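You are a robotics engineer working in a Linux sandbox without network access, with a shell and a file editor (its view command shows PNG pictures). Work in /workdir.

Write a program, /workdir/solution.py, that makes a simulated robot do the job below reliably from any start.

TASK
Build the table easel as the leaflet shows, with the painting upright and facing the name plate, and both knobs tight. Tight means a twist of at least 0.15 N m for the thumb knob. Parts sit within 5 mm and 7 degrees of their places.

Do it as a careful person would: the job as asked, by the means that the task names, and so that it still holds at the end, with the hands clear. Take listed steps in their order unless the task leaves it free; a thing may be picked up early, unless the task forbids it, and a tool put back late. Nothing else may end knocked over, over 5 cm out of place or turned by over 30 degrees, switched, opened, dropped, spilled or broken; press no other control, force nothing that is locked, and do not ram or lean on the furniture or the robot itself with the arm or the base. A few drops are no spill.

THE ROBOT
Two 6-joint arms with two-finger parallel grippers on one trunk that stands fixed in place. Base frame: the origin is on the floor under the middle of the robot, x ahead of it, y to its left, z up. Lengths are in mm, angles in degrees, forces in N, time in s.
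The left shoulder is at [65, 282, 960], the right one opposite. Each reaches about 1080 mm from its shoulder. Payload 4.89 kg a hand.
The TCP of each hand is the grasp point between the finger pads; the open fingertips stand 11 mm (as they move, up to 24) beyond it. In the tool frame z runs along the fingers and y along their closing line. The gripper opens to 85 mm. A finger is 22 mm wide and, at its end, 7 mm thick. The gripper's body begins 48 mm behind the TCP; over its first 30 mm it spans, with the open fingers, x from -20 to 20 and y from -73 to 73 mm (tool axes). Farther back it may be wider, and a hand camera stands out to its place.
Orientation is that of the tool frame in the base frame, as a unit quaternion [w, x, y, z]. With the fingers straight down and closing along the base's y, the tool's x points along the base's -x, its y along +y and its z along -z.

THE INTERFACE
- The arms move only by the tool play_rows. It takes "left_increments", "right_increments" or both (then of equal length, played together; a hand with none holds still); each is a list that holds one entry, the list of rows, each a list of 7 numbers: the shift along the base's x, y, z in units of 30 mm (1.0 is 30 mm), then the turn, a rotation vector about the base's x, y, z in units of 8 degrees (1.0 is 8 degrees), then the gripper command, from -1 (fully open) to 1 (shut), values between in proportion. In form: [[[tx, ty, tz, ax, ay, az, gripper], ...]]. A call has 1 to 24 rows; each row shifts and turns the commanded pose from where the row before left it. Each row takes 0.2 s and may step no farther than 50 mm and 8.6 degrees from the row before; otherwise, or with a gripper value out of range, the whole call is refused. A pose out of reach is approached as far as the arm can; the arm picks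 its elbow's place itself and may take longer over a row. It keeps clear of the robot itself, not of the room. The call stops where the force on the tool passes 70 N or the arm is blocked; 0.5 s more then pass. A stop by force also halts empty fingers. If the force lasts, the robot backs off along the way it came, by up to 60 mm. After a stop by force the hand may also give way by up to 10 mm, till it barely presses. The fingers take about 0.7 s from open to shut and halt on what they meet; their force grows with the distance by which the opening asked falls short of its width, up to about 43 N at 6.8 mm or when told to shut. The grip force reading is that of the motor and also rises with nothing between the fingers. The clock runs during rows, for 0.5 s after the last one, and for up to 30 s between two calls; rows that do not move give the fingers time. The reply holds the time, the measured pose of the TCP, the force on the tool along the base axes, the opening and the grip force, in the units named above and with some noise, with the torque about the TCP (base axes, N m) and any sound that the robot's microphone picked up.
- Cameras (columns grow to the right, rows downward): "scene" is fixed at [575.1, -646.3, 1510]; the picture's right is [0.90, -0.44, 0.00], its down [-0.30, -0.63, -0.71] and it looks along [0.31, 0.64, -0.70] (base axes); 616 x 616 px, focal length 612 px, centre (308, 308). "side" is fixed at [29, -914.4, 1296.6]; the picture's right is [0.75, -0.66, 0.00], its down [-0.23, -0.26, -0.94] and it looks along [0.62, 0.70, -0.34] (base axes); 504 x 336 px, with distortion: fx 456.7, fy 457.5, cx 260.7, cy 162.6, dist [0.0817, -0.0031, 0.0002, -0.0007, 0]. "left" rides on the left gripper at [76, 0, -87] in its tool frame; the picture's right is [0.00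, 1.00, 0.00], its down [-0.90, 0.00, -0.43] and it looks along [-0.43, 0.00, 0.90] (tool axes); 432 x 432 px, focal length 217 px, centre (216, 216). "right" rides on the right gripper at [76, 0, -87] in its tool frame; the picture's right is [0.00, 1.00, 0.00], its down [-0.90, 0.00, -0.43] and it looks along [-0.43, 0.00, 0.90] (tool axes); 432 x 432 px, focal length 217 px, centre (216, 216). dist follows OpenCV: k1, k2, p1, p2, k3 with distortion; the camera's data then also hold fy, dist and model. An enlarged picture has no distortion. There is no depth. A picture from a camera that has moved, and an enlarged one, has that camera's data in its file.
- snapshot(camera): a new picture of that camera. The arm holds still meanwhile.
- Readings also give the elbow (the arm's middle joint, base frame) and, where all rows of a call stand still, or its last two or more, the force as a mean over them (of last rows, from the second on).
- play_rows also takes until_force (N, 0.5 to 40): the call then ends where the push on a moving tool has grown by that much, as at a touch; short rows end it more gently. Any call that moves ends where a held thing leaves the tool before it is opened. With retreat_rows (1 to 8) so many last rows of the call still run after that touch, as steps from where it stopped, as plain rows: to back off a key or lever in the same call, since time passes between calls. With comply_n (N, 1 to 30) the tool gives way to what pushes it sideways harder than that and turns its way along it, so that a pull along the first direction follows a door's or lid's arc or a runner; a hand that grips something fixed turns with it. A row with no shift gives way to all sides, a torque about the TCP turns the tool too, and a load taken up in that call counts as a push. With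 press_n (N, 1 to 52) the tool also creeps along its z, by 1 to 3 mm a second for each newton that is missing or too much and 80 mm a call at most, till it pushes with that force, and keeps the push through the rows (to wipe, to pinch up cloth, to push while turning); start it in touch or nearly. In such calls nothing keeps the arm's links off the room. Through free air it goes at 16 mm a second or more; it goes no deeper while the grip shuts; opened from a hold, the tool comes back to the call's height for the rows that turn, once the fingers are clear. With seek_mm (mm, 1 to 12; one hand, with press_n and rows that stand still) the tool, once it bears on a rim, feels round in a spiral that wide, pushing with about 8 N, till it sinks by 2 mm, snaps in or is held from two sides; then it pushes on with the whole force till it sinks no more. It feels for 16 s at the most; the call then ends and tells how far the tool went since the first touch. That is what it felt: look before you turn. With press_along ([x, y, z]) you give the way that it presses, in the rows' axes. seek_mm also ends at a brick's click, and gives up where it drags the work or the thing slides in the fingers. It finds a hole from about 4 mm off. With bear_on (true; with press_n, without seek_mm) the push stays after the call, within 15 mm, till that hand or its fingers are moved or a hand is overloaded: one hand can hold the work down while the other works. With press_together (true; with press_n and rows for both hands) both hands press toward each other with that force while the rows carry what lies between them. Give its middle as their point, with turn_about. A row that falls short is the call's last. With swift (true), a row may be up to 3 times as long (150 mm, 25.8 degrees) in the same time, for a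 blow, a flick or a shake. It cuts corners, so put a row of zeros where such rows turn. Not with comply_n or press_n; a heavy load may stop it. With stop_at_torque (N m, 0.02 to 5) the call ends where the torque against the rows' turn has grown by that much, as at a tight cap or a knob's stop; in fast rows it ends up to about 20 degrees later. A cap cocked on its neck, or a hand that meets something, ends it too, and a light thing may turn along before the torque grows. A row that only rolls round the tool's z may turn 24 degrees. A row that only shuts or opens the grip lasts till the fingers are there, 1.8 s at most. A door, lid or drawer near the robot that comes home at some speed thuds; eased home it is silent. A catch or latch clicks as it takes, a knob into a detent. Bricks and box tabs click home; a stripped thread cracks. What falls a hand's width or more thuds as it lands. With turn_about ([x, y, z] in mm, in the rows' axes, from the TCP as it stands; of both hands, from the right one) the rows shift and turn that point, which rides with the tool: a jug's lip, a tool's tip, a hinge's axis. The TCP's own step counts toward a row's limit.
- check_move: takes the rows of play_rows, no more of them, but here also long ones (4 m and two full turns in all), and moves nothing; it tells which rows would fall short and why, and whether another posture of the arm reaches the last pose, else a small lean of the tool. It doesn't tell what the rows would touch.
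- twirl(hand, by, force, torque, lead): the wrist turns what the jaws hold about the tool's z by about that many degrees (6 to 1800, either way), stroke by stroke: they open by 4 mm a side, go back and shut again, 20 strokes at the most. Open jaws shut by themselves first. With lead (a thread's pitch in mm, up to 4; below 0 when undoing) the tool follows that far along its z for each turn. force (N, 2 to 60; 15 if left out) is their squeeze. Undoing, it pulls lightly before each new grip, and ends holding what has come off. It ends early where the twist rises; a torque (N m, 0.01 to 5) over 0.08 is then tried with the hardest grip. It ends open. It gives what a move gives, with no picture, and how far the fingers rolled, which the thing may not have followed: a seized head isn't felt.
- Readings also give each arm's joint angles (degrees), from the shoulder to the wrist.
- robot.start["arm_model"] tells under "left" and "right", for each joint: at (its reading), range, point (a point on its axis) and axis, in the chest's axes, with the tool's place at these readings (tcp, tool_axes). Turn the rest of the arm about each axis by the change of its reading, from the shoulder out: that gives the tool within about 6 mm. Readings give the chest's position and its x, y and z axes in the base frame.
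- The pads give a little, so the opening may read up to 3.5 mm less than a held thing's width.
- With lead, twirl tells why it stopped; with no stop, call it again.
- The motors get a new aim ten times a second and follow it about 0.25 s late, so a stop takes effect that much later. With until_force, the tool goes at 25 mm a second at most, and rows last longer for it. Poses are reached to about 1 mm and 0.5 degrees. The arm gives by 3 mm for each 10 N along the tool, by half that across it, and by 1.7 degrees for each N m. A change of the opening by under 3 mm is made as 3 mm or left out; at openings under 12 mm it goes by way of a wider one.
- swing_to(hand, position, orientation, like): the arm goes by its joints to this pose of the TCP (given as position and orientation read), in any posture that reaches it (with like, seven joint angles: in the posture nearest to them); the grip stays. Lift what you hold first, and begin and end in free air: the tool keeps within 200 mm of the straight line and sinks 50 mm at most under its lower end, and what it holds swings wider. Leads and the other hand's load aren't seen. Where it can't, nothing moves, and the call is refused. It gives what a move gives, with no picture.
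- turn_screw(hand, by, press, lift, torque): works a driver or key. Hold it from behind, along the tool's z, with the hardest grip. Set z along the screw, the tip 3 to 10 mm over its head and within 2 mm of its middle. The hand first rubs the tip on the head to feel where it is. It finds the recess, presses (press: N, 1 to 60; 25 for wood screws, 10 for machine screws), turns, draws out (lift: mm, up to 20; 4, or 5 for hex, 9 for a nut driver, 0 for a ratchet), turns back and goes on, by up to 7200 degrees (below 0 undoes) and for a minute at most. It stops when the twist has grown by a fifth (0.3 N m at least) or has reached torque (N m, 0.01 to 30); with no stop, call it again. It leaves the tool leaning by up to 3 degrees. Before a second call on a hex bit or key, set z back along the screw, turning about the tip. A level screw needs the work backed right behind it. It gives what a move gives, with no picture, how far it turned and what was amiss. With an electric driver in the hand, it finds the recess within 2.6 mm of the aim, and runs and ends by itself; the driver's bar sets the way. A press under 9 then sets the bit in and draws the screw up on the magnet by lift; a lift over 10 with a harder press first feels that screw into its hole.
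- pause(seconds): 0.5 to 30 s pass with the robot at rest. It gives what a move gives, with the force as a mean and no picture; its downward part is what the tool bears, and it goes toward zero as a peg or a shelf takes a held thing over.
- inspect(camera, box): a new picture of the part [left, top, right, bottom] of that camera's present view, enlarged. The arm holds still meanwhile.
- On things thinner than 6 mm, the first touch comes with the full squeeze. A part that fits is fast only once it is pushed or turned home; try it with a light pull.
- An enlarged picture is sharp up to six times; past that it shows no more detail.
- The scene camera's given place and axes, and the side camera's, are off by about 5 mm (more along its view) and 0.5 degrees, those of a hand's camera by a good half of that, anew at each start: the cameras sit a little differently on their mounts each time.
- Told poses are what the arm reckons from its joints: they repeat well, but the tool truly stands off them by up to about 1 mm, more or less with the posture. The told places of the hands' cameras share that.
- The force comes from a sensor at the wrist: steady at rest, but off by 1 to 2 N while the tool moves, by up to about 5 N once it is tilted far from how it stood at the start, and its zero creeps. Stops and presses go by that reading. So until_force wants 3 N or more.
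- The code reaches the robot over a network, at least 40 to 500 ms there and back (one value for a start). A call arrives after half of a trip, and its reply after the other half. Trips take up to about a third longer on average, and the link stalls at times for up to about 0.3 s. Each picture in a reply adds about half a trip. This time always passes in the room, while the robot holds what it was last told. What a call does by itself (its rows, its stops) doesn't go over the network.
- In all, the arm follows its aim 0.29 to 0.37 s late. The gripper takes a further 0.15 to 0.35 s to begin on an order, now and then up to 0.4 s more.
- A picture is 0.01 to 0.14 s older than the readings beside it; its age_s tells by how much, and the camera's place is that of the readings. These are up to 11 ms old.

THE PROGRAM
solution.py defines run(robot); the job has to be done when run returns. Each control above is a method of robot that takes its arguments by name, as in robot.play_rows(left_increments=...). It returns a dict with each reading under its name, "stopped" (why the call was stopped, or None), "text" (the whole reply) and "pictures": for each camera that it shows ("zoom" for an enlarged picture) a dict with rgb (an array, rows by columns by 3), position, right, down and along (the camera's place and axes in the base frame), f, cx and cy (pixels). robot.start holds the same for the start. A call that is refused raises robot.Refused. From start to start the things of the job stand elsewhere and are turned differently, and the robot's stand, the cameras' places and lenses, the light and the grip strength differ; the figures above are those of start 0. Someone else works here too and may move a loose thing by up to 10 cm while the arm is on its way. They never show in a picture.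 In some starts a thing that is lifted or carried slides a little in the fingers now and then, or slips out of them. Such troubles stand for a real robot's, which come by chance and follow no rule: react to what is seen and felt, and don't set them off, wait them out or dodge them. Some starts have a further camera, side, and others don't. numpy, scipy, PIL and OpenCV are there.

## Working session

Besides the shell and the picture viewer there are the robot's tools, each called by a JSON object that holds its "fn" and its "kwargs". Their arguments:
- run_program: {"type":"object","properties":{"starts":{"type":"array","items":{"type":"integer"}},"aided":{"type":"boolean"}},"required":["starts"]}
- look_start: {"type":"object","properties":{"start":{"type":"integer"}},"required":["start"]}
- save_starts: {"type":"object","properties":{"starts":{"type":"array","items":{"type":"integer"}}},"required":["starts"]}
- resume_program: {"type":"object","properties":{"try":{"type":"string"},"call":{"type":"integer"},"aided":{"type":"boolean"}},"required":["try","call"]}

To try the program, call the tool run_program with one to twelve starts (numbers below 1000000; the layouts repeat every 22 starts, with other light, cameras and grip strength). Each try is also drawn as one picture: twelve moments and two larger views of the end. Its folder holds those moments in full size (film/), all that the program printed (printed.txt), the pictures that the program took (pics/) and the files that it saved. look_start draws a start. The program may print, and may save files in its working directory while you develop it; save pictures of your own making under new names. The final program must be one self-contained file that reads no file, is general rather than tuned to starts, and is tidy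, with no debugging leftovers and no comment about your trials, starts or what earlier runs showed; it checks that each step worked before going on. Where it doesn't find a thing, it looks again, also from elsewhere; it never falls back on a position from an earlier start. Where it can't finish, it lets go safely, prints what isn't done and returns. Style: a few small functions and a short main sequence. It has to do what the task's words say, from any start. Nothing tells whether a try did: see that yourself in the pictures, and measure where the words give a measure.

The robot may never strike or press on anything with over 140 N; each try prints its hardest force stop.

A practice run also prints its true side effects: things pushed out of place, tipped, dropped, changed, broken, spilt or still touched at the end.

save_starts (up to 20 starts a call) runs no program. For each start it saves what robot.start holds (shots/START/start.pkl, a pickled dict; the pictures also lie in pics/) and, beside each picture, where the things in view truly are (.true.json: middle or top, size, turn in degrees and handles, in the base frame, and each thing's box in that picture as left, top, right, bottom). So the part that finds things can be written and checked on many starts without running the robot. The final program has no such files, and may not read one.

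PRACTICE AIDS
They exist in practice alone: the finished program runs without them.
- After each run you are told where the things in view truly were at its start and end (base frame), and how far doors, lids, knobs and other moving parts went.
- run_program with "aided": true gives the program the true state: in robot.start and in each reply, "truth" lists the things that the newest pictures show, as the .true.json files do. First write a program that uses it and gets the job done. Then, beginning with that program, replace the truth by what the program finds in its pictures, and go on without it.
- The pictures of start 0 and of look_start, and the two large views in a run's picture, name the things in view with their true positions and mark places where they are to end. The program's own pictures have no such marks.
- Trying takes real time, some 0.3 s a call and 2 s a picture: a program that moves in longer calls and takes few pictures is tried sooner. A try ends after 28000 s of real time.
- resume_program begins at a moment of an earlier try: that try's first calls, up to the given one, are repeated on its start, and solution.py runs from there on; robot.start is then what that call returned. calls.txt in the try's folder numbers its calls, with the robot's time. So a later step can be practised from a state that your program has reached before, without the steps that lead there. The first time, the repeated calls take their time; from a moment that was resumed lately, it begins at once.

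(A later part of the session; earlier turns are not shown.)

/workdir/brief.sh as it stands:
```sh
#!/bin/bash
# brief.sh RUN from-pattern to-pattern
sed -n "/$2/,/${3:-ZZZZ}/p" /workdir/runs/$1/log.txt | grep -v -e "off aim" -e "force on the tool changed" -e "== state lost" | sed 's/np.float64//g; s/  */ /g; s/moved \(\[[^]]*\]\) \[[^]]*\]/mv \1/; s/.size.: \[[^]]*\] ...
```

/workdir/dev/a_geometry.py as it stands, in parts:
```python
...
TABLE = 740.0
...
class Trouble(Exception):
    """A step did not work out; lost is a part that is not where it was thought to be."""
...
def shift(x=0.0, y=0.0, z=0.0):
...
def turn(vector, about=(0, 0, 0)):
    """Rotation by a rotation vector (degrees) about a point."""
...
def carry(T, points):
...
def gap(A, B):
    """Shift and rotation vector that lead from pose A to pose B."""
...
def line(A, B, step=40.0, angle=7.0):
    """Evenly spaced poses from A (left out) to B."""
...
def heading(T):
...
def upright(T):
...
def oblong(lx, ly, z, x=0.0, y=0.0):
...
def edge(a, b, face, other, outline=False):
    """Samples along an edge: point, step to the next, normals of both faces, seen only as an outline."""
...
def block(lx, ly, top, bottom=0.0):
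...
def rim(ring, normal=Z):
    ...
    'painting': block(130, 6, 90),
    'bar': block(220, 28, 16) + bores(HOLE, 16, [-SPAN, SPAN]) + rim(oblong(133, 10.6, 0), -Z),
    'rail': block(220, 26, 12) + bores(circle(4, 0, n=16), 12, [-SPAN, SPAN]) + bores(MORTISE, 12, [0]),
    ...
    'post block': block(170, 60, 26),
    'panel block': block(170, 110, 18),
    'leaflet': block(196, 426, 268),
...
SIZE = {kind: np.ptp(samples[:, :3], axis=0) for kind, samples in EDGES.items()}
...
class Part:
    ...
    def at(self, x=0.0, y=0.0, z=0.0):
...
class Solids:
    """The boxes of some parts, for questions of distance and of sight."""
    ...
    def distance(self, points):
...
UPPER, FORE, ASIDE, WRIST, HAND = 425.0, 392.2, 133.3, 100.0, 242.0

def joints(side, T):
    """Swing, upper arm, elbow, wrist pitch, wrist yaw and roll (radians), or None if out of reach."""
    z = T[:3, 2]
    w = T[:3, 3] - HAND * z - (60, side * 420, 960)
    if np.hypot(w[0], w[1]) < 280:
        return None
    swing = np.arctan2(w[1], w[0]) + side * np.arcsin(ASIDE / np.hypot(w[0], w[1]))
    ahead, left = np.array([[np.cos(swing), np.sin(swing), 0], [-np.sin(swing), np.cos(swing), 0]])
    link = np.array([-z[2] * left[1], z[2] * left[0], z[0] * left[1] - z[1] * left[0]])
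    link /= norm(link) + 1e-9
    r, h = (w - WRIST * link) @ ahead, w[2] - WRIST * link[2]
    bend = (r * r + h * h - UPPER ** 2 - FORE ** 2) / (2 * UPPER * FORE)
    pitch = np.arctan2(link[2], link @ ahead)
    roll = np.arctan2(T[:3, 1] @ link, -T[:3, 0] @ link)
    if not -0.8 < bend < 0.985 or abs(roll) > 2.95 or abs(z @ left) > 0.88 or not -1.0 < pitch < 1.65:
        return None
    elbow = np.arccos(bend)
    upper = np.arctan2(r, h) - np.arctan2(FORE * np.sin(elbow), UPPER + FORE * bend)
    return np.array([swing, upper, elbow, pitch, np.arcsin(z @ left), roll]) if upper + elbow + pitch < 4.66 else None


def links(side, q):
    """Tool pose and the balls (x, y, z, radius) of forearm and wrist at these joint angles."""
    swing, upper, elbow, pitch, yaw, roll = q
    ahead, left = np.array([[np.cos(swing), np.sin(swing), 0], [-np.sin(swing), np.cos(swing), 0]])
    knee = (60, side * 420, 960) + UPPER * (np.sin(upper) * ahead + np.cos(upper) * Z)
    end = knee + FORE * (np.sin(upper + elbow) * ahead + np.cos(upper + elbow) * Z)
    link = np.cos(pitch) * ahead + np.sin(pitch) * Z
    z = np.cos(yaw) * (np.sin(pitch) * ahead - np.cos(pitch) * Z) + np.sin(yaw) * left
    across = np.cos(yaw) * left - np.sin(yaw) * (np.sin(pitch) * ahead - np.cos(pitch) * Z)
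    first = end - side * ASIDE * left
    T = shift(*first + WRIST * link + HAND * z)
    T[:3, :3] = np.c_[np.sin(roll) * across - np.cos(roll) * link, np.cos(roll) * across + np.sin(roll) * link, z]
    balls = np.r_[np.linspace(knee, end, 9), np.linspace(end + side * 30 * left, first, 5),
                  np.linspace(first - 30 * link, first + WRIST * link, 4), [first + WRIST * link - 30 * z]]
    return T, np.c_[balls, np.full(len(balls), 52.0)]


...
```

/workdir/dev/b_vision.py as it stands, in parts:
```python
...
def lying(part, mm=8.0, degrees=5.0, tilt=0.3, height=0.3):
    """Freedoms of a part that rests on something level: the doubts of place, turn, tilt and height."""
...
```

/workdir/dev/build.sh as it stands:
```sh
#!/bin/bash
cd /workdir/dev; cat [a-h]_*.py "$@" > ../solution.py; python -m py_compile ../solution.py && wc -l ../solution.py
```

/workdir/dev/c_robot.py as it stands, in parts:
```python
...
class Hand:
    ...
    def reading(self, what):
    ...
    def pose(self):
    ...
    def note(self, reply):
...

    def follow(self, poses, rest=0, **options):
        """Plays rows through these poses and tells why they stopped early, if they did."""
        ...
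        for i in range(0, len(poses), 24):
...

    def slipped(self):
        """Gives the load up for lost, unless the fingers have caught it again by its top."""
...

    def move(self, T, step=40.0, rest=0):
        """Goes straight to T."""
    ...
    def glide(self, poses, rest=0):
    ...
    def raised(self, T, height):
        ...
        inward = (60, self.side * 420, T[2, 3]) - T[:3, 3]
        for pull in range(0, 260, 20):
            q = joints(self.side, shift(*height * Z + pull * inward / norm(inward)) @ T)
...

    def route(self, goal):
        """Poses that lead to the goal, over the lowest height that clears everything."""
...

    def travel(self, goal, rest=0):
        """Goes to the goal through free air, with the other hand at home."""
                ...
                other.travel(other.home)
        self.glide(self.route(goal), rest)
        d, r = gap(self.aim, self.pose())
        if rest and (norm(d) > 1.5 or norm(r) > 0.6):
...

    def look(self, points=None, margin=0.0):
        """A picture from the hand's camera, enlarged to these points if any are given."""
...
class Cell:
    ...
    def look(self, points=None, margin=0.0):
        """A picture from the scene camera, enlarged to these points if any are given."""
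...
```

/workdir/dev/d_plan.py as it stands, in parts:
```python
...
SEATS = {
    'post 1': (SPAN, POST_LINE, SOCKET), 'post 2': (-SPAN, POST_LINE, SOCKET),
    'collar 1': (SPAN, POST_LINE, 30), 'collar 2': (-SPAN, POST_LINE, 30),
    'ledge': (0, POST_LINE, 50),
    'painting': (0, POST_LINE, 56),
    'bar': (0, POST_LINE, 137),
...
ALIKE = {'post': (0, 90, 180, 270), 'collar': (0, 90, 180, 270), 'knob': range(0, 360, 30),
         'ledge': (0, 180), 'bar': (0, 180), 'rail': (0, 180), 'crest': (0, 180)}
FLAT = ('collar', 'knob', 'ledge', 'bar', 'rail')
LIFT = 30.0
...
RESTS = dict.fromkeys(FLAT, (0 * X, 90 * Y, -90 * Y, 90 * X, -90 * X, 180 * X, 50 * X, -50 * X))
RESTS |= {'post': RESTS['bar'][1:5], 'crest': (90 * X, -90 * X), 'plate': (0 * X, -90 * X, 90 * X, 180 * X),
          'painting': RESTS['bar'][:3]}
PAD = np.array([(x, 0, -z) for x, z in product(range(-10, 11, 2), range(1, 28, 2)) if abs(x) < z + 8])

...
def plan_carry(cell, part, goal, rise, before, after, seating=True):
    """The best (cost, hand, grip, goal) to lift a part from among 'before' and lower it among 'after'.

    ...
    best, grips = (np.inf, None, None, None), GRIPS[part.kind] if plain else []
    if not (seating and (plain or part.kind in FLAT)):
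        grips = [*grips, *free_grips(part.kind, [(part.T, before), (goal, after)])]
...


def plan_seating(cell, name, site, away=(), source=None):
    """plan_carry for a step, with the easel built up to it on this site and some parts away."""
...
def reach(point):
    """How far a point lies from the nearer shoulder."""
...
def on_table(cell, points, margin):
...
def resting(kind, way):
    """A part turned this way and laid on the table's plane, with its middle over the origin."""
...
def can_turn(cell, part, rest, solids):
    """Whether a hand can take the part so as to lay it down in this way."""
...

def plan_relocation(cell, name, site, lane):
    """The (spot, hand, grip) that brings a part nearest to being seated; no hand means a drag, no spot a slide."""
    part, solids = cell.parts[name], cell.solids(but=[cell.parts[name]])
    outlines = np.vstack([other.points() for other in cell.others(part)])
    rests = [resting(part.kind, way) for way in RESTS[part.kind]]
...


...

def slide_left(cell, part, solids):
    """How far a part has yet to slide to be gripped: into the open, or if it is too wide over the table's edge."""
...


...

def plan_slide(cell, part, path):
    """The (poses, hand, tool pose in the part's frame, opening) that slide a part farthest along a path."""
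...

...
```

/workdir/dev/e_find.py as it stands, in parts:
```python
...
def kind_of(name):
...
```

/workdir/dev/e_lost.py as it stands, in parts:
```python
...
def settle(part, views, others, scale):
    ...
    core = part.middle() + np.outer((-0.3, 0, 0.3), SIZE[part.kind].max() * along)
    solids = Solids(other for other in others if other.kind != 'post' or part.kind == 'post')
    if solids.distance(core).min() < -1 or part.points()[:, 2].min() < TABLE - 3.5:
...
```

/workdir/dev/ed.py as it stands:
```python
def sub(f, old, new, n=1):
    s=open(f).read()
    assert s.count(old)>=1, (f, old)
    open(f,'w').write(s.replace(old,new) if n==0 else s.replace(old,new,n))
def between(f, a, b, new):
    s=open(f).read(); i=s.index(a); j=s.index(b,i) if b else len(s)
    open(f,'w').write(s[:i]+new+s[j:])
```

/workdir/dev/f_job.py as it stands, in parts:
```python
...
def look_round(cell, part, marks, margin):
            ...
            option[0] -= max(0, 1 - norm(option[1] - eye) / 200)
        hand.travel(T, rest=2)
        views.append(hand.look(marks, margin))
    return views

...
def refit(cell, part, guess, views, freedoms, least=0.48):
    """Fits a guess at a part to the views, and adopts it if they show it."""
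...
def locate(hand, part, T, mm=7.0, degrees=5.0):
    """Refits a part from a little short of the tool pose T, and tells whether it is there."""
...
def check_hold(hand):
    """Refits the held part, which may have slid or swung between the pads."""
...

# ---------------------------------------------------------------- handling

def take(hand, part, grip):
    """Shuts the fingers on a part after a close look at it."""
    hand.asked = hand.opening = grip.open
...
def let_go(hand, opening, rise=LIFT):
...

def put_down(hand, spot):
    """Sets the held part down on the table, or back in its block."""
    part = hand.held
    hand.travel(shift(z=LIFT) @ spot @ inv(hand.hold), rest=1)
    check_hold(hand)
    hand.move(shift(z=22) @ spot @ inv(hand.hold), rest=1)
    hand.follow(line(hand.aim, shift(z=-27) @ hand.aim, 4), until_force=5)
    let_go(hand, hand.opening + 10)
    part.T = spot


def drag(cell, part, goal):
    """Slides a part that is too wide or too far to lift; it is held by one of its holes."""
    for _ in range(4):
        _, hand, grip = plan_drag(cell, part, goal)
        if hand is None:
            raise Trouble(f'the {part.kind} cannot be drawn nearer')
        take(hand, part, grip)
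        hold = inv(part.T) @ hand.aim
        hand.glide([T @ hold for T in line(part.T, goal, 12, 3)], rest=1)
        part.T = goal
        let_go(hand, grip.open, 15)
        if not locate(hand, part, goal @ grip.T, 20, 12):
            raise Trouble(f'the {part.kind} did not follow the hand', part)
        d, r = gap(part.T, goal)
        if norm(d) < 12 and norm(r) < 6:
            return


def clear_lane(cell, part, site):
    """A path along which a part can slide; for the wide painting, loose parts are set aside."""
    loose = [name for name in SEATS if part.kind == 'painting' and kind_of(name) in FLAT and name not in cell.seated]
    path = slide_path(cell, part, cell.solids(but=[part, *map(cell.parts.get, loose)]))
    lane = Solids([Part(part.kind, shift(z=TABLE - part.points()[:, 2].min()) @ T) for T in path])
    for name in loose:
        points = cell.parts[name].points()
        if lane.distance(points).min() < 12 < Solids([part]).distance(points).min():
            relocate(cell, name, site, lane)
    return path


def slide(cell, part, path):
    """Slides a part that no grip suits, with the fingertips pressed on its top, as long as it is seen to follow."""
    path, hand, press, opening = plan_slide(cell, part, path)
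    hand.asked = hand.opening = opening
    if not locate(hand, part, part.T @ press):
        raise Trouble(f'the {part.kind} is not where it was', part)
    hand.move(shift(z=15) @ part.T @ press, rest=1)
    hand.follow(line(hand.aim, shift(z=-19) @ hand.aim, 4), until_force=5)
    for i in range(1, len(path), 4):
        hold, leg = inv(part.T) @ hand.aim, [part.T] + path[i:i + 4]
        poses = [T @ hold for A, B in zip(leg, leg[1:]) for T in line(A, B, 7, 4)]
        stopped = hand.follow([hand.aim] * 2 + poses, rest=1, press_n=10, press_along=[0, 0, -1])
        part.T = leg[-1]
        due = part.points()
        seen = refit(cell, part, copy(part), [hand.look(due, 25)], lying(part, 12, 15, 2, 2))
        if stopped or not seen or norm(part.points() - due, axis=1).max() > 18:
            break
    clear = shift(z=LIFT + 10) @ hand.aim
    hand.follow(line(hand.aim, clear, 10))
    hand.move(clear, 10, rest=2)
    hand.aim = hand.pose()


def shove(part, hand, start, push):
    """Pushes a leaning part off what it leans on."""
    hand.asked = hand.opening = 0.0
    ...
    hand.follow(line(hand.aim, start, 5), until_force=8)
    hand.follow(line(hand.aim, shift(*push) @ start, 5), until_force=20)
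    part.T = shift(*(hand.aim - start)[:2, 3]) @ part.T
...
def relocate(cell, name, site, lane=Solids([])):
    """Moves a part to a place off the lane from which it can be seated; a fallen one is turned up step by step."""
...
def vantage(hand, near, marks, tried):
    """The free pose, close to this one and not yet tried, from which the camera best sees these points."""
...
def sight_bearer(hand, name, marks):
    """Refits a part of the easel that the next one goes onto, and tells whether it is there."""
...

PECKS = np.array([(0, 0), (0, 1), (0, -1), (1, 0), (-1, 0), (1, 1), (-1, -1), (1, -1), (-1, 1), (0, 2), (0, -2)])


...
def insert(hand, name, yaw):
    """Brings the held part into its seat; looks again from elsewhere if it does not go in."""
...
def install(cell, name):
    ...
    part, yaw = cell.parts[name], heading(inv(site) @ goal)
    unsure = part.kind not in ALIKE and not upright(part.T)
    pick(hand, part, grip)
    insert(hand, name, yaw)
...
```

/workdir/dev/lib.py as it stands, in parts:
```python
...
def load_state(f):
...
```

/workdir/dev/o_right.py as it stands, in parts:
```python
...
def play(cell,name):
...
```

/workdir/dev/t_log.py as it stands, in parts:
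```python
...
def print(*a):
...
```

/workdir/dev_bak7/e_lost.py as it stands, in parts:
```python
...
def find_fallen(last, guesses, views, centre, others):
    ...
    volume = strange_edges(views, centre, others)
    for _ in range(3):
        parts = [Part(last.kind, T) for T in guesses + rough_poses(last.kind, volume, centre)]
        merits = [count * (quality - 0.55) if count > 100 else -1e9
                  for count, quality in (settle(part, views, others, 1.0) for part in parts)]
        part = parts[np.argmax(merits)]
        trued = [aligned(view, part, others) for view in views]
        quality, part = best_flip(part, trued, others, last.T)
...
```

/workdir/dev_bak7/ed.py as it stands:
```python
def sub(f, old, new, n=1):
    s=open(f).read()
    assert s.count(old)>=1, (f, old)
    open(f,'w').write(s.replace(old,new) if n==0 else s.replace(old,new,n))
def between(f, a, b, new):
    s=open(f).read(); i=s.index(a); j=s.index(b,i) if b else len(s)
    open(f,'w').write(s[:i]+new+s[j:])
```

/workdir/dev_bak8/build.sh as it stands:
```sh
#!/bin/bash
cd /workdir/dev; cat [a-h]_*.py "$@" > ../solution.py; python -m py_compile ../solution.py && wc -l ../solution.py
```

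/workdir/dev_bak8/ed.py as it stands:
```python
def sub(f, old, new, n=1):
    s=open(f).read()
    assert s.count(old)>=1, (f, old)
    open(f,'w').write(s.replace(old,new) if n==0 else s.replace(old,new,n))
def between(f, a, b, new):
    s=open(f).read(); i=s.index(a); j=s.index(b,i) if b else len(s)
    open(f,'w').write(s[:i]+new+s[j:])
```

```bash
cd /workdir/dev; cat > /tmp/e1.py <<'EOF'
import sys; sys.path.insert(0,'/workdir/dev')
from ed import *
g='a_geometry.py'
sub(g,"rim(oblong(133, 10.6, 0), -Z)","rim(oblong(133, 16.6, 0), -Z)")
sub(g,"'panel block': block(170, 110, 18),","'panel block': block(170, 110, 18) + rim(oblong(133, 7.6, 18, 0, 35)),")
between(g,"def joints(side, T):","def links(",'''def joints(side, T, anyhow=False):
    """Swing, upper arm, elbow, wrist pitch, wrist yaw and roll (radians); if out of reach None, or anyhow the nearest."""
    z = T[:3, 2]
    w = T[:3, 3] - HAND * z - (60, side * 420, 960)
    swing = np.arctan2(w[1], w[0]) + side * np.arcsin(ASIDE / max(np.hypot(w[0], w[1]), 280))
    ahead, left = np.array([[np.cos(swing), np.sin(swing), 0], [-np.sin(swing), np.cos(swing), 0]])
    link = np.array([-z[2] * left[1], z[2] * left[0], z[0] * left[1] - z[1] * left[0]])
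    link /= norm(link) + 1e-9
    r, h = (w - WRIST * link) @ ahead, w[2] - WRIST * link[2]
    bend = min(max((r * r + h * h - UPPER ** 2 - FORE ** 2) / (2 * UPPER * FORE), -0.8), 0.985)
    elbow, pitch = np.arccos(bend), np.arctan2(link[2], link @ ahead)
    upper = np.arctan2(r, h) - np.arctan2(FORE * np.sin(elbow), UPPER + FORE * bend)
    roll = np.arctan2(T[:3, 1] @ link, -T[:3, 0] @ link)
    if anyhow or (np.hypot(w[0], w[1]) > 280 and -0.8 < bend < 0.985 and -1.0 < pitch < 1.65
                  and upper + elbow + pitch < 4.66 and abs(z @ left) < 0.88 and abs(roll) < 2.95):
        return np.array([swing, upper, elbow, pitch, np.arcsin(z @ left), roll])
    return None


''')
c='c_robot.py'
between(c,"    def follow(self","    def slipped(",'''    def play(self, path, options):
        """Plays the rows of one call, from the path's first pose on, and tells why they stopped early, if they did."""
        rows = [[*(d / 30).tolist(), *(r / 8).tolist(), 1 - self.asked / 42.5] for d, r in map(gap, path, path[1:])]
        stopped = self.note(self.cell.robot.play_rows(**{f'{self.name}_increments': [rows]}, **options)) or ''
        d, r = gap(path[-1], self.pose())
        if not stopped and not options and (norm(d) > 10 or norm(r) > 5):
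            stopped = 'fell short'
        self.aim = self.pose() if stopped or 'press_n' in options else path[-1]
        if "row's line" in stopped:
            way = path[-1][:3, 3] - path[0][:3, 3]
            self.aim = shift(*way * (way @ (self.aim - path[0])[:3, 3]) / (way @ way)) @ path[0]
        if self.held and ('left the tool' in stopped or self.reading('opening') < self.opening - 3.5):
            self.slipped()
        return stopped

    def follow(self, poses, rest=0, **options):
        """Goes through these poses and tells why it stopped early, if it did. An empty hand has nothing to lose."""
        poses = list(poses) + [poses[-1] if poses else self.aim] * rest
        while poses:
            stopped, done = self.play([self.aim] + poses[:24], options), 24
            if 'left the tool' in stopped:
                done = np.argmin([norm((T - self.aim)[:3, 3]) for T in poses[:24]]) + 1
            elif stopped:
                return stopped
            poses = [T for following in poses[done:done + 1] for T in line(self.aim, following, 47, 8.4)] + poses[done + 1:]
        return None

''')
between(c,"        for pull in range(0, 260, 20):","    def route(",'''        for pull in (*range(0, 260, 20), -20, -40, -60):
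            q = joints(self.side, shift(*height * Z + pull * inward / norm(inward)) @ T)
            if q is not None:
                return q
        return joints(self.side, shift(z=height) @ T, anyhow=True)

''')
sub(c,"""        self.glide(self.route(goal), rest)
""","""        for _ in range(3):
            if (stopped := self.follow(self.route(goal), rest)) != 'fell short':
                break
        if stopped:
            raise Trouble(f'the {self.name} hand {stopped}')
""")
sub('e_lost.py',"solids = Solids(other for other in others if other.kind != 'post' or part.kind == 'post')",
"""solids = Solids(other for other in others if 3 * SIZE[other.kind].max() > SIZE[part.kind].max()
                    and (other.kind != 'post' or part.kind == 'post'))""")
f='f_job.py'
sub(f,"line(hand.aim, shift(*push) @ start, 5), until_force=20)","line(hand.aim, shift(*push) @ start, 5), until_force=10)")
sub(f,"""        hand.travel(T, rest=2)
        views.append(hand.look(marks, margin))
""","""        with suppress(Trouble):
            hand.travel(T, rest=2)
            views.append(hand.look(marks, margin))
""")
EOF
python /tmp/e1.py; grep -n "off aim" ../runs/027_*/log.txt ../runs/026_*/log.txt 2>/dev/null | python -c "
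import sys,re,numpy as np
L=[]
for l in sys.stdin:
    m=re.findall(r'\[([-\d.\se+]+)\]',l)
    try:
        d=np.array(m[1].split(),float); w=np.array(m[2].split(),float)
    except Exception as e: continue
    if 'press_n' in l or 'until' in l: continue
    L.append((round(np.linalg.norm(d),1),round(np.linalg.norm(w),1),l[8:30]))
print(len(L)); print(sorted(L)[::-1][:25]); print(sorted(L,key=lambda x:-x[1])[:15])
"; ls ../runs | tail -50 | tr '\n' ' '; cat o_inv.py
```

```text
796
[(np.float64(108.5), np.float64(3.3), '026_start114/log.txt:3'), (np.float64(108.5), np.float64(3.3), '026_start114/log.txt:3'), (np.float64(108.4), np.float64(3.3), '026_start114/log.txt:3'), (np.float64(26.4), np.float64(1.4), '026_start117/log.txt:1'), (np.float64(17.9), np.float64(0.1), '026_start118/log.txt:1'), (np.float64(17.4), np.float64(0.3), '026_start118/log.txt:2'), (np.float64(17.2), np.float64(0.3), '026_start118/log.txt:2'), (np.float64(17.1), np.float64(0.2), '026_start118/log.txt:1'), (np.float64(16.9), np.float64(0.3), '026_start118/log.txt:2'), (np.float64(16.9), np.float64(0.2), '026_start118/log.txt:1'), (np.float64(16.6), np.float64(0.4), '026_start118/log.txt:2'), (np.float64(16.5), np.float64(0.4), '026_start118/log.txt:1'), (np.float64(16.5), np.float64(0.3), '026_start118/log.txt:2'), (np.float64(16.4), np.float64(0.5), '026_start118/log.txt:2'), (np.float64(16.4), np.float64(0.1), '026_start118/log.txt:1'), (np.float64(16.3), np.float64(0.2), '026_start118/log.txt:2'), (np.float64(16.2), np.float64(0.2), '026_start118/log.txt:3'), (np.float64(16.1), np.float64(0.3), '026_start118/log.txt:2'), (np.float64(13.4), np.float64(1.1), '026_start121/log.txt:1'), (np.float64(13.2), np.float64(1.4), '026_start121/log.txt:1'), (np.float64(12.1), np.float64(0.4), '026_start121/log.txt:1'),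 (np.float64(11.8), np.float64(0.6), '026_start121/log.txt:1'), (np.float64(10.1), np.float64(0.3), '026_start119/log.txt:1'), (np.float64(9.8), np.float64(0.5), '026_start119/log.txt:1'), (np.float64(9.7), np.float64(0.6), '026_start119/log.txt:1')]
[(np.float64(108.5), np.float64(3.3), '026_start114/log.txt:3'), (np.float64(108.5), np.float64(3.3), '026_start114/log.txt:3'), (np.float64(108.4), np.float64(3.3), '026_start114/log.txt:3'), (np.float64(2.1), np.float64(3.1), '026_start124/log.txt:1'), (np.float64(2.3), np.float64(2.7), '026_start124/log.txt:1'), (np.float64(5.2), np.float64(1.9), '026_start124/log.txt:9'), (np.float64(26.4), np.float64(1.4), '026_start117/log.txt:1'), (np.float64(1.0), np.float64(1.4), '026_start120/log.txt:3'), (np.float64(13.2), np.float64(1.4), '026_start121/log.txt:1'), (np.float64(1.2), np.float64(1.1), '026_start118/log.txt:1'), (np.float64(13.4), np.float64(1.1), '026_start121/log.txt:1'), (np.float64(0.4), np.float64(0.9), '026_start117/log.txt:2'), (np.float64(0.8), np.float64(0.9), '026_start119/log.txt:3'), (np.float64(0.8), np.float64(0.9), '026_start121/log.txt:1'), (np.float64(1.4), np.float64(0.8), '026_start115/log.txt:1')]
020_start24 020_start26 020_start27 020_start36 020_start38 020_start40 020_start47 020_start6 020_start67 020_start69 020_start9 021_start108 021_start109 021_start110 021_start111 021_start112 021_start113 022_start38 023_start38 024_start38 025_start38 026_start114 026_start115 026_start116 026_start117 026_start118 026_start119 026_start120 026_start121 026_start122 026_start123 026_start124 026_start125 027_start0 027_start3 028_start126 028_start127 028_start128 028_start129 028_start130 028_start131 028_start132 028_start133 028_start134 028_start135 028_start136 028_start137 029_start0 030_start0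 031_start0 from lib import *
import glob
rows=[]
for f in sorted(glob.glob('../runs/*/finds.pkl')):
    run=f.split('/')[2]
    for F in pickle.load(open(f,'rb')):
        t=F['t']
        d=norm((np.array(t['centre'])-F['centre'])[:2]) if t else -1
        e=norm(Part(F['kind'],F['found']).middle()-t['centre']) if t and F['found'] is not None else None
        st='none' if F['found'] is None else 'ok' if e is not None and e<6 else 'FALSE'
        rows.append((run,F['n'],F['kind'],round(d),st,t and t.get('tilt'),t and t['foot_top_z']))
from collections import Counter
print(len(rows),Counter((r[4],0<=r[3]<130) for r in rows))
for r in rows:
    if r[4]=='FALSE' or (r[4]=='none' and 0<=r[3]<130): print(r)
```

```bash
cd /workdir/dev; cat > /tmp/e2.py <<'EOF'
import sys; sys.path.insert(0,'/workdir/dev')
from ed import *
d='d_plan.py'
sub(d,"""RESTS |= {'post': RESTS['bar'][1:5], 'crest': (90 * X, -90 * X), 'plate': (0 * X, -90 * X, 90 * X, 180 * X),
          'painting': RESTS['bar'][:3]}
""","""RESTS |= {'post': RESTS['bar'][1:5], 'crest': (90 * X, -90 * X), 'plate': (0 * X, -90 * X, 90 * X, 180 * X)}
# The floors of the slots in which the painting can stand while the hand changes its grip.
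SLOTS = {'panel block': (0, 35, 6), 'ledge': (0, 0, 6)}
""")
sub(d,"if not (seating and (plain or part.kind in FLAT)):","if not (seating and (plain or part.kind in (*FLAT, 'painting'))):")
sub(d,'''def plan_relocation(cell, name, site, lane):
    """The (spot, hand, grip) that brings a part nearest to being seated; no hand means a drag, no spot a slide."""
    part, solids = cell.parts[name], cell.solids(but=[cell.parts[name]])
''','''def racks(cell):
    """Poses of the painting in a slot, upright or on any edge, that show its front to the hands."""
    for roll, (holder, floor), yaw in product((0, 90, -90, 180), SLOTS.items(), (0, 180)):
        T = cell.parts[holder].T @ shift(*floor - TABLE * Z) @ turn(yaw * Z) @ resting('painting', roll * Y)
        if T[0, 1] > -0.5:
            yield T


def plan_racking(cell, part, solids, moves=(0, 1, 2)):
    """The (spot, hand, grip) that stands the painting in a slot, from where the fewest more moves make it upright."""
    for more in moves if can_turn(cell, part, part.T, solids) else ():
        for spot in (spot for spot in racks(cell) if more or upright(spot)):
            _, hand, grip, _ = plan_carry(cell, part, spot, LIFT, solids, solids, seating=False)
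            stood = Part('painting', spot)
            if hand and (plan_racking(cell, stood, solids, [more - 1]) if more
                         else plan_seating(cell, 'painting', cell.parts['base'].T, source=stood))[1]:
                return spot, hand, grip
    return None, None, None


def plan_relocation(cell, name, site, lane):
    """The (spot, hand, grip) that brings a part nearest to being seated; no hand means a drag, no spot a slide."""
    part, solids = cell.parts[name], cell.solids(but=[cell.parts[name]])
    if name == 'painting':
        return plan_racking(cell, part, solids)
''')
between(d,"def slide_left(","def plan_slide(",'''def slide_goal(cell, part, solids):
    """A test of where a part's slide may end: in the open, or if it is too wide to span, over the table's edge."""
    points, middle = part.points(), part.middle()
    brink = Solids.front + 3 + np.ptp(points[:, 0]) / 6

    @cache
    def can_rack(y):
        return plan_racking(cell, Part(part.kind, shift(brink + 3 - middle[0], y - middle[1]) @ part.T), solids, [2])[1]

    def over_edge(here):
        y = 30 * round(here[1] / 30)
        return (brink, y, here[2]) if norm(here[:2] - (brink, y)) < 7 and can_rack(y) else None

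    def in_open(here):
        flat = (points - middle + here) * (1, 1, 0) + (TABLE + 8) * Z
        return here if solids.distance(flat).min() > 24 and on_table(cell, flat, 10) and reach(here) < 860 else None

    return over_edge if part.kind == 'painting' and points[:, 2].max() < TABLE + 9 else in_open


def slide_path(cell, part, solids):
    """Poses by which a part slides round the solids to where it can be gripped; none if it is hemmed in."""
    points, middle, goal = part.points(), part.middle(), slide_goal(cell, part, solids)
    room, length = min(6, solids.distance(points).min() - 0.5), part.T[:3, SIZE[part.kind].argmax()]
    steps = 8 * turn(np.degrees(np.arctan2(length[1], length[0])) * Z)[:3, :2]
    top = part.T[:3, abs(part.T[2, :3]).argmax()]
    downhill = steps.T @ top / top[2]
    queue, seen = [(0, (0, 0), [])], set()
    while queue:
        cost, node, path = heappop(queue)
        if node in seen:
            continue
        seen.add(node)
        here = middle + steps @ node
        spare = solids.distance(points + here - middle).min()
        if path and (spare < room or not on_table(cell, here, 12)):
            continue
        if path and (end := goal(here)) is not None:
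            return [shift(*place - middle) @ part.T for place in (*path, end)]
        cramped = (max(0, 100 - solids.distance(here[None] + 130 * Z)[0]) + max(0, reach(here) - 880)
                   + 3 * max(0, 18 - spare) + 40 * (not on_table(cell, here, 50)))
        for step in product((-1, 0, 1), repeat=2):
            price = 3 * norm(step) + cramped / 5 + 15 * max(0, downhill @ step - 2)
            heappush(queue, (cost + price, tuple(np.add(node, step)), [*path, tuple(here)]))
    return []


''')
f='f_job.py'
between(f,"def put_down(","def drag(",'''def put_down(hand, spot):
    """Sets the held part down on the table, or in a slot; it tries round about while it stands on the rim."""
    part, floor = hand.held, Part(hand.held.kind, spot).points()[:, 2].min()
    hand.travel(shift(z=LIFT) @ spot @ inv(hand.hold), rest=1)
    check_hold(hand)
    for x, y in 1.1 * PECKS:
        hand.move(shift(z=22) @ spot @ shift(x, y) @ inv(hand.hold), rest=1)
        hand.follow(line(hand.aim, shift(z=-27) @ hand.aim, 4), until_force=5)
        if floor > TABLE + 3:
            check_hold(hand)
        if floor <= TABLE + 3 or part.points()[:, 2].min() < floor + 5:
            break
    let_go(hand, hand.opening + 10)
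    part.T = spot


def sight_slot(hand, spot):
    """Refits the part whose slot holds this pose of the held painting, and gives the pose anew."""
    cell, tried = hand.cell, []
    name = min(SLOTS, key=lambda name: norm(cell.parts[name].at(*SLOTS[name]) - Part('painting', spot).middle()))
    holder = cell.parts[name]
    marks, within = carry(holder.T, oblong(133, 10, 18, *SLOTS[name][:2])), inv(holder.T) @ spot
    for _ in range(3):
        hand.travel(vantage(hand, shift(z=LIFT) @ spot @ inv(hand.hold), marks, tried), rest=2)
        if sight_bearer(hand, name, marks):
            break
    return holder.T @ within


''')
between(f,"def clear_lane(","def shove(",'''def clear_lane(cell, part, site):
    """A path along which a part can slide; if there is none for the wide painting, loose parts are set aside."""
    path = slide_path(cell, part, cell.solids(but=[part]))
    if not path and part.kind == 'painting':
        loose = [name for name in SEATS if kind_of(name) in FLAT and name not in cell.seated]
        path = slide_path(cell, part, cell.solids(but=[part, *map(cell.parts.get, loose)]))
        lane = Solids([Part(part.kind, shift(z=TABLE - part.points()[:, 2].min()) @ T) for T in path])
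        for name in loose:
            points = cell.parts[name].points()
            if lane.distance(points).min() < 12 < Solids([part]).distance(points).min():
                relocate(cell, name, site, lane)
    return path


def slide(cell, part, path):
    """Slides a part that no grip suits, with the fingertips pressed on its top, as long as it is seen to follow."""
    path, hand, press, opening = plan_slide(cell, part, path)
    hand.asked = hand.opening = opening
    if not locate(hand, part, part.T @ press):
        raise Trouble(f'the {part.kind} is not where it was', part)
    middles = [Part(part.kind, T).middle() for T in path]
    for leg in [middles[i:i + 8] for i in range(1, len(path), 8)] + [middles[-1:]]:
        hand.move(shift(z=12) @ part.T @ press, rest=1)
        hand.follow(line(hand.aim, shift(z=-16) @ hand.aim, 4), until_force=4)
        moves = [np.eye(4)] + [shift(*(middle - part.middle())[:2]) for middle in leg]
        poses = [T @ hand.aim for A, B in zip(moves, moves[1:]) for T in line(A, B, 12)]
        stopped = hand.follow([hand.aim] * 2 + poses, rest=1, press_n=5, press_along=[0, 0, -1])
        hand.move(shift(z=15) @ hand.aim, 8, rest=1)
        part.T = moves[-1] @ part.T
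        due = part.points()
        seen = refit(cell, part, copy(part), [hand.look(due, 25)], lying(part, 12, 15, 2, 2))
        if stopped or not seen or norm(part.points() - due, axis=1).max() > 20:
            break
    hand.move(shift(z=LIFT) @ hand.aim)


''')
sub(f,"""            put_down(hand, spot)
        if turned""","""            put_down(hand, sight_slot(hand, spot) if name == 'painting' else spot)
        if turned""")
sub(f,"""    unsure = part.kind not in ALIKE and not upright(part.T)
""","""    unsure = name == 'plate' and not upright(part.T)
""")
pk="PECKS = np.array([(0, 0), (0, 1), (0, -1), (1, 0), (-1, 0), (1, 1), (-1, -1), (1, -1), (-1, 1), (0, 2), (0, -2)])\n"
sub(f,pk+"\n\n","")
sub(f,"# ---------------------------------------------------------------- handling\n\n","# ---------------------------------------------------------------- handling\n\n# Offsets at which a part is tried in turn while it does not go in.\n"+pk+"\n\n")
EOF
python /tmp/e2.py; ./build.sh; cat > o_rack.py <<'EOF'
from lib import *
import sys, glob
def tilt(T): return round(float(np.degrees(np.arccos(np.clip(T[2,2],-1,1)))))
for f in sys.argv[1:]:
    cell=load_state(f'../runs/{f}/state_ledge.pkl'); part=cell.parts['painting']; solids=cell.solids(but=[part]); out=[]; t=time.time()
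    R=list(racks(cell)); 
    for T in R:
        s,h,g=plan_racking(cell,Part('painting',T),solids,[0])
        if h is None: s,h,g=plan_racking(cell,Part('painting',T),solids,[1]); m=1
        else: m=0
        out.append('%s%d:%s'%('B' if Part('painting',T).points()[:,2].min()<760 else 'L',tilt(T)*(1 if T[2,0]>=0 else -1),'-' if h is None else m))
    print(f,cell.parts['panel block'].at().round(),round(heading(cell.parts['panel block'].T)),' '.join(out),'%.0fs'%(time.time()-t),flush=True)
EOF
ls -d ../runs/*/state_ledge.pkl | sed 's#../runs/##; s#/state.*##' | awk -F_start '{print $2%22, $0}' | sort -n | awk '{a[$1]=$2} END{for(k in a) print k, a[k]}' | sort -n > /tmp/lay.txt; cat /tmp/lay.txt | tr '\n' ';'; timeout 500 python o_rack.py $(head -3 /tmp/lay.txt | cut -d' ' -f2)
```

```text
1896 ../solution.py
0 028_start132;1 028_start133;2 028_start134;3 028_start135;4 028_start136;5 028_start137;6 026_start116;7 026_start117;8 026_start118;9 026_start119;10 026_start120;11 026_start121;12 026_start122;13 026_start123;15 026_start125;16 028_start126;17 028_start127;18 028_start128;19 028_start129;20 028_start130;21 028_start131;028_start132 [ 757. -136.  740.] -114 B-1:0 L0:0 B-90:0 L-90:0 B90:0 L90:0 B179:1 L-180:1 5s
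028_start133 [861. -83. 740.] -79 B0:0 L0:0 B-90:0 L-90:0 B90:0 L90:0 B-180:1 L-180:1 7s
028_start134 [ 826. -136.  740.] -116 B1:0 L0:0 B-90:0 L-90:1 B90:1 L90:0 B-179:- L-180:- 19s
```

```bash
cd /workdir/dev; (timeout 550 python o_rack.py $(sed -n 4,12p /tmp/lay.txt | cut -d' ' -f2) > /tmp/r1.txt 2>&1 &) ; timeout 550 python o_rack.py $(sed -n 13,22p /tmp/lay.txt | cut -d' ' -f2) > /tmp/r2.txt 2>&1; sleep 20; cat /tmp/r1.txt /tmp/r2.txt
```

```text
028_start135 [ 860. -189.  740.] -90 B0:0 L0:0 B-90:0 L-90:0 B90:0 L90:0 B180:1 L-180:1 7s
028_start136 [ 835. -135.  740.] -62 B1:0 L0:0 B-90:- L-90:- B90:1 L90:0 B-179:- L-180:1 31s
028_start137 [ 852. -230.  740.] -77 B1:0 L0:0 B-90:0 L-90:0 B90:0 L90:0 B-179:1 L-180:1 7s
026_start116 [ 917. -381.  740.] -86 B0:0 L0:0 B-90:0 L-90:0 B90:0 L90:1 B-180:1 L-180:1 9s
026_start117 [ 934. -195.  740.] -117 B0:0 L0:0 B-90:0 L-90:1 B90:- L90:- B-180:- L180:- 26s
026_start118 [ 865. -223.  740.] -96 B0:0 L0:0 B-90:0 L-90:0 B90:1 L90:0 B-180:1 L180:1 11s
026_start119 [ 842. -261.  740.] -86 B1:0 L0:0 B-90:0 L-90:0 B90:0 L90:0 B-179:1 L-180:1 5s
026_start120 [ 890. -258.  740.] -81 B0:0 L0:0 L0:0 B-90:0 L-90:1 L-90:0 B90:0 L90:0 L90:1 B-180:1 L-180:1 L180:1 18s
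026_start121 [ 886. -212.  739.] -103 B0:0 L0:0 L0:0 B-90:0 L-90:0 L-90:1 B90:1 L90:1 L90:0 B-180:- L-180:1 L180:1 39s
026_start122 [ 801. -222.  740.] -99 B1:0 L0:0 B-90:0 L-90:0 B90:0 L90:0 B-179:1 L180:1 6s
026_start123 [ 814. -295.  740.] -71 B1:0 L0:0 B-90:0 L-90:0 B90:0 L90:0 B-179:1 L180:1 6s
026_start125 [ 850. -384.  741.] -111 B1:0 L0:0 L0:0 B-90:0 L-90:1 L-90:0 B90:0 L90:0 L90:0 B-179:1 L-180:1 L180:1 15s
028_start126 [ 811. -340.  740.] -76 B1:0 L0:0 B-89:0 L-90:0 B91:0 L90:0 B-179:1 L-180:1 6s
028_start127 [ 844. -174.  741.] -126 B-1:0 L0:0 B-90:- L-90:- B90:- L90:- B179:- L180:- 38s
028_start128 [ 876. -247.  741.] -68 B1:0 L0:0 B-90:- L-90:- B90:- L90:- B-179:- L-180:- 33s
028_start129 [ 904. -338.  740.] -106 B0:0 L0:0 L0:0 B-90:0 L-90:1 L-90:0 B90:1 L90:0 L90:0 B180:1 L-180:1 L180:1 25s
028_start130 [ 798. -277.  741.] -63 B0:0 L0:0 B-90:0 L-90:1 B90:0 L90:1 B-180:1 L180:1 10s
028_start131 [ 775. -216.  741.] -93 B-1:0 L0:0 B-90:0 L-90:0 B90:0 L90:1 B179:1 L180:1 8s
```

```bash
cd /workdir/runs; grep -n "relocate painting" */log.txt | cut -c1-150; /workdir/brief.sh 028_start135 "relocate painting" | head -40
```

```text
022_start38/log.txt:18:  relocate painting tilt 90 -> slide cpu 1
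025_start38/log.txt:2:  relocate painting tilt 90 -> slide cpu 1
025_start38/log.txt:17:  relocate painting tilt 74 -> slide cpu 0
026_start117/log.txt:127:  relocate painting tilt 157 -> (90, array([ 840., -305.,  805.])) cpu 2
026_start117/log.txt:148:  relocate painting tilt 106 -> slide cpu 0
026_start117/log.txt:158:  relocate painting tilt 107 -> slide cpu 0
026_start117/log.txt:172:  relocate painting tilt 90 -> slide cpu 1
026_start117/log.txt:208:  relocate painting tilt 90 -> slide cpu 1
026_start118/log.txt:128:  relocate painting tilt 64 -> slide cpu 1
026_start118/log.txt:159:  relocate painting tilt 64 -> slide cpu 1
026_start118/log.txt:169:  relocate painting tilt 64 -> slide cpu 1
026_start118/log.txt:179:  relocate painting tilt 64 -> slide cpu 1
026_start118/log.txt:188:  relocate painting tilt 64 -> slide cpu 1
026_start118/log.txt:198:  relocate painting tilt 64 -> slide cpu 1
026_start118/log.txt:215:  relocate painting tilt 64 -> slide cpu 1
026_start118/log.txt:225:  relocate painting tilt 64 -> slide cpu 1
026_start118/log.txt:237:  relocate painting tilt 64 -> slide cpu 1
026_start118/log.txt:249:  relocate painting tilt 64 -> slide cpu 1
026_start118/log.txt:259:  relocate painting tilt 64 -> slide cpu 1
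026_start118/log.txt:269:  relocate painting tilt 64 -> slide cpu 1
026_start118/log.txt:288:  relocate painting tilt 65 -> slide cpu 1
026_start118/log.txt:298:  relocate painting tilt 65 -> slide cpu 1
026_start118/log.txt:309:  relocate painting tilt 65 -> slide cpu 1
026_start118/log.txt:324:  relocate painting tilt 65 -> slide cpu 1
026_start118/log.txt:340:  relocate painting tilt 65 -> slide cpu 1
026_start119/log.txt:167:  relocate painting tilt 90 -> slide cpu 1
026_start119/log.txt:185:  relocate painting tilt 90 -> slide cpu 1
026_start119/log.txt:200:  relocate painting tilt 90 -> slide cpu 1
026_start119/log.txt:216:  relocate painting tilt 90 -> slide cpu 1
026_start119/log.txt:227:  relocate painting tilt 90 -> slide cpu 1
026_start123/log.txt:110:  relocate painting tilt 89 -> (0, array([ 950., -500.,  740.])) cpu 1
026_start125/log.txt:97:  relocate painting tilt 93 -> slide cpu 0
026_start125/log.txt:115:  relocate painting tilt 90 -> slide cpu 1
026_start125/log.txt:146:  relocate painting tilt 90 -> slide cpu 1
026_start125/log.txt:175:  relocate painting tilt 90 -> slide cpu 1
028_start127/log.txt:186:  relocate painting tilt 90 -> slide cpu 1
028_start127/log.txt:195:  relocate painting tilt 90 -> slide cpu 1
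028_start127/log.txt:204:  relocate painting tilt 90 -> slide cpu 1
028_start130/log.txt:117:  relocate painting tilt 88 -> slide cpu 1
028_start130/log.txt:139:  relocate painting tilt 88 -> slide cpu 1
028_start130/log.txt:159:  relocate painting tilt 87 -> slide cpu 1
028_start130/log.txt:173:  relocate painting tilt 86 -> slide cpu 1
028_start130/log.txt:190:  relocate painting tilt 86 -> slide cpu 1
028_start130/log.txt:196:  relocate painting tilt 90 -> slide cpu 1
028_start130/log.txt:223:  relocate painting tilt 90 -> slide cpu 1
028_start130/log.txt:236:  relocate painting tilt 90 -> slide cpu 1
028_start130/log.txt:247:  relocate painting tilt 90 -> slide cpu 1
028_start130/log.txt:259:  relocate painting tilt 90 -> slide cpu 1
028_start130/log.txt:280:  relocate painting tilt 90 -> slide cpu 1
028_start130/log.txt:298:  relocate painting tilt 90 -> slide cpu 1
028_start130/log.txt:312:  relocate painting tilt 90 -> slide cpu 1
028_start130/log.txt:322:  relocate painting tilt 90 -> slide cpu 1
028_start130/log.txt:332:  relocate painting tilt 90 -> slide cpu 1
028_start130/log.txt:344:  relocate painting tilt 90 -> slide cpu 1
028_start130/log.txt:354:  relocate painting tilt 90 -> slide cpu 1
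028_start130/log.txt:364:  relocate painting tilt 90 -> slide cpu 1
028_start130/log.txt:383:  relocate painting tilt 90 -> slide cpu 1
028_start130/log.txt:394:  relocate painting tilt 90 -> slide cpu 1
028_start130/log.txt:407:  relocate painting tilt 90 -> slide cpu 1
028_start130/log.txt:421:  relocate painting tilt 90 -> slide cpu 1
028_start131/log.txt:172:  relocate painting tilt 113 -> slide cpu 1
028_start131/log.txt:180:  relocate painting tilt 103 -> slide cpu 0
028_start135/log.txt:192:  relocate painting tilt 180 -> (90, array([840.,  25., 805.])) cpu 2
028_start135/log.txt:211:  relocate painting tilt 90 -> slide cpu 1
028_start135/log.txt:224:  relocate painting tilt 90 -> slide cpu 1
028_start135/log.txt:239:  relocate painting tilt 90 -> slide cpu 1
028_start135/log.txt:249:  relocate painting tilt 90 -> slide cpu 1
028_start135/log.txt:271:  relocate painting tilt 90 -> slide cpu 1
028_start137/log.txt:171:  relocate painting tilt 90 -> slide cpu 1
028_start137/log.txt:182:  relocate painting tilt 90 -> slide cpu 1
028_start137/log.txt:197:  relocate painting tilt 90 -> slide cpu 1
028_start137/log.txt:204:  relocate painting tilt 90 -> slide cpu 1
028_start137/log.txt:239:  relocate painting tilt 90 -> slide cpu 1
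028_start137/log.txt:258:  relocate painting tilt 90 -> slide cpu 1
028_start137/log.txt:269:  relocate painting tilt 90 -> slide cpu 1
028_start137/log.txt:329:  relocate painting tilt 90 -> slide cpu 2
 relocate painting tilt 180 -> (90, array([840., 25., 805.])) cpu 2
 pick painting right lean 30 w 6 cost 15.7 at [688.74 43.72 883.96] 90
 fit#73 [419] t=1288 locate painting q=1.00 mv [0.66 2.1 0.04] err [ 0.41 1.82 -2. ] yaw 90.0/90.0 z[796.0, 886.0]
 fit#74 [421] t=1290 take painting q=0.85 mv [0.16 1.35 0.05] err [ 0.57 3.2 -1.94] yaw 89.6/90.0 z[796.0, 886.0]
 fit#75 [429] t=1305 check_hold painting q=0.86 mv [-0.13 0.51 -0.42] err [-0.05 3.84 -0.27] yaw 129.0/-104.0 z[773.0, 904.0]
 find#76 [443] near painting at [840. 70.] -> tilt 90 q 0.69 err [-1.1 0.3 0. ] true ([914.0, 68.0, 743.0], 90, 740.0) cpu 39
== state reloc76 call 443 t 1337.4
 relocate painting tilt 90 -> slide cpu 1
 slide painting left 55 steps [913. 68. 743.] -> [622. 239. 743.] turn [ 0. -0. 90.] cpu 0
 fit#77 [447] t=1378 locate painting q=0.99 mv [-0.48 1.27 -0.02] err [-1.72 1.59 0.02] yaw -178.9/-179.0 z[740.0, 746.0]
 fit#78 [451] t=1384 slide painting q=1.00 mv [-1.83 -8.81 -0.04] err [-1.99 0.54 0.01] yaw -164.5/-164.0 z[740.0, 746.0]
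 find#79 [463] near painting at [886. 62.] -> tilt 90 q 0.87 err [-0.6 0.1 0. ] true ([887.0, 61.0, 743.0], 90, 740.0) cpu 47
== state reloc79 call 463 t 1412.8
 relocate painting tilt 90 -> slide cpu 1
 slide painting left 41 steps [886. 61. 743.] -> [626. 313. 743.] turn [-0. -0. 78.] cpu 0
 fit#80 [465] t=1446 locate painting q=0.97 mv [-0.65 -1.18 -0.62] err [-1.35 -1.13 -0.25] yaw -164.5/-164.0 z[740.0, 746.0]
 fit#81 [469] t=1454 slide painting q=0.93 mv [ 1.78 -1.01 0.12] err [-0.4 -0.18 0.08] yaw -143.5/-143.0 z[740.0, 746.0]
 [470] stop: stopped in row 12 (left hand): the held thing left the tool; the comma F [0.2, 0.6, 0.6] M [-0.1, 0.04, 0.0] op 80.4
 fit#82 [471] t=1458 slide painting q=0.96 mv [ 1.17 -8.04 0.27] err [-0.45 -0.58 0.22] yaw -121.8/-122.0 z[740.0, 746.0]
 find#83 [483] near painting at [818. 103.] -> tilt 90 q 0.66 err [-0.3 -0.4 0. ] true ([819.0, 104.0, 743.0], 90, 740.0) cpu 40
== state reloc83 call 483 t 1482.6
 relocate painting tilt 90 -> slide cpu 1
 slide painting left 34 steps [819. 104. 743.] -> [626. 233. 743.] turn [-0. -0. 30.] cpu 1
 fit#84 [485] t=1517 locate painting q=1.00 mv [-1.53 0.18 -0.02] err [-1.85 -0.35 -0. ] yaw -121.7/-122.0 z[740.0, 746.0]
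 fit#85 [489] t=1525 slide painting q=1.00 mv [ 6.27 -9.62 -0.16] err [-1.72 0.11 -0.08] yaw -110.1/-110.0 z[740.0, 746.0]
 [490] stop: stopped in row 1 (left hand): the held thing left the tool; the comman F [0.2, 0.5, 0.8] M [-0.05, 0.03, 0.01] op 56.1
 find#86 [501] near painting at [805. 98.] -> tilt 90 q 0.64 err [-0.5 0.4 0. ] true ([807.0, 98.0, 743.0], 90, 740.0) cpu 43
== state reloc86 call 501 t 1553.6
 relocate painting tilt 90 -> slide cpu 1
 slide painting left 33 steps [807. 98. 743.] -> [626. 233. 743.] turn [ 0. 0. 18.] cpu 1
 fit#87 [503] t=1588 locate painting q=1.00 mv [-1.32 -0.16 -0.13] err [-1.83 0.17 -0.15] yaw -110.1/-110.0 z[740.0, 746.0]
 fit#88 [507] t=1596 slide painting q=0.98 mv [ 0.83 -7.05 -0.26] err [-0.84 -0.89 -0.19] yaw -96.6/-97.0 z[740.0, 746.0]
 fit#89 [509] t=1600 slide painting q=0.97 mv [ 1.14 -3.96 -0.13] err [-0.83 -0.56 -0.07] yaw -88.9/-89.0 z[740.0, 746.0]
 fit#90 [511] t=1604 slide painting q=0.97 mv [ 2.95 -3.62 -0.3 ] err [-0.55 -1.02 -0.25] yaw -81.5/-81.0 z[740.0, 746.0]
 fit#91 [513] t=1607 slide painting q=0.98 mv [ 4.18 3.44 -0.4 ] err [-0.95 -0.66 -0.32] yaw -89.0/-89.0 z[740.0, 746.0]
 fit#92 [515] t=1611 slide painting q=0.99 mv [10.09 0.73 -0.07] err [-1.84 -1. 0.12] yaw -90.1/-90.0 z[740.0, 746.0]
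 fit#93 [517] t=1615 slide painting q=0.90 mv [15.08 3.5 0.01] err [-1.53 0.08 0.14] yaw -85.9/-86.0 z[740.0, 746.0]
 find#94 [529] near painting at [709. 232.] -> tilt 90 q 0.42 err [-1.7 0.3 0. ] true ([711.0, 232.0, 743.0], 90, 740.0) cpu 43
== state reloc94 call 529 t 1641.5
 relocate painting tilt 90 -> slide cpu 1
```

```bash
cd /workdir/dev; python - <<'EOF'
from ed import *
sub('d_plan.py','''    """Poses of the painting in a slot, upright or on any edge, that show its front to the hands."""''','''    """Poses of the painting in a slot: upright with its front in sight of the hands, or on any other edge."""''')
sub('d_plan.py',"        if T[0, 1] > -0.5:","        if roll or T[0, 1] > -0.5:")
EOF
(timeout 550 python o_rack.py 028_start127 028_start136 028_start134 > /tmp/r1.txt 2>&1 &) ; timeout 550 python o_rack.py 028_start128 026_start117 026_start121 > /tmp/r2.txt 2>&1; sleep 30; cat /tmp/r1.txt /tmp/r2.txt
```

```text
028_start127 [ 844. -174.  741.] -126 B-1:0 L0:0 B-90:- B-90:- L-90:- L-90:- B90:1 B90:0 L90:1 L90:0 B179:- B-179:- L180:1 L-180:1 82s
028_start136 [ 835. -135.  740.] -62 B1:0 L0:0 B-90:1 B-90:1 L-90:1 L-90:0 B90:1 B90:1 L90:0 L90:0 B-179:1 B179:1 L-180:1 L180:1 56s
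028_start134 [ 826. -136.  740.] -116 B1:0 L0:0 B-90:0 B-90:1 L-90:1 L-90:1 B90:1 B90:0 L90:0 L90:0 B-179:- B179:1 L-180:1 L180:1 46s
028_start128 [ 876. -247.  741.] -68 B1:0 L0:0 B-90:1 B-90:1 L-90:1 L-90:0 B90:- B90:- L90:- L90:- B-179:- B179:- L-180:- L180:- 96s
026_start117 [ 934. -195.  740.] -117 B0:0 L0:0 B-90:0 B-90:- L-90:1 L-90:1 B90:1 B90:0 L90:0 L90:1 B-180:- B180:- L-180:- L180:1 62s
026_start121 [ 886. -212.  739.] -103 B0:0 L0:0 L0:0 B-90:0 B-90:1 L-90:0 L-90:1 B90:1 B90:0 L90:1 L90:0 B-180:- B180:- L-180:1 L180:1 51s
```

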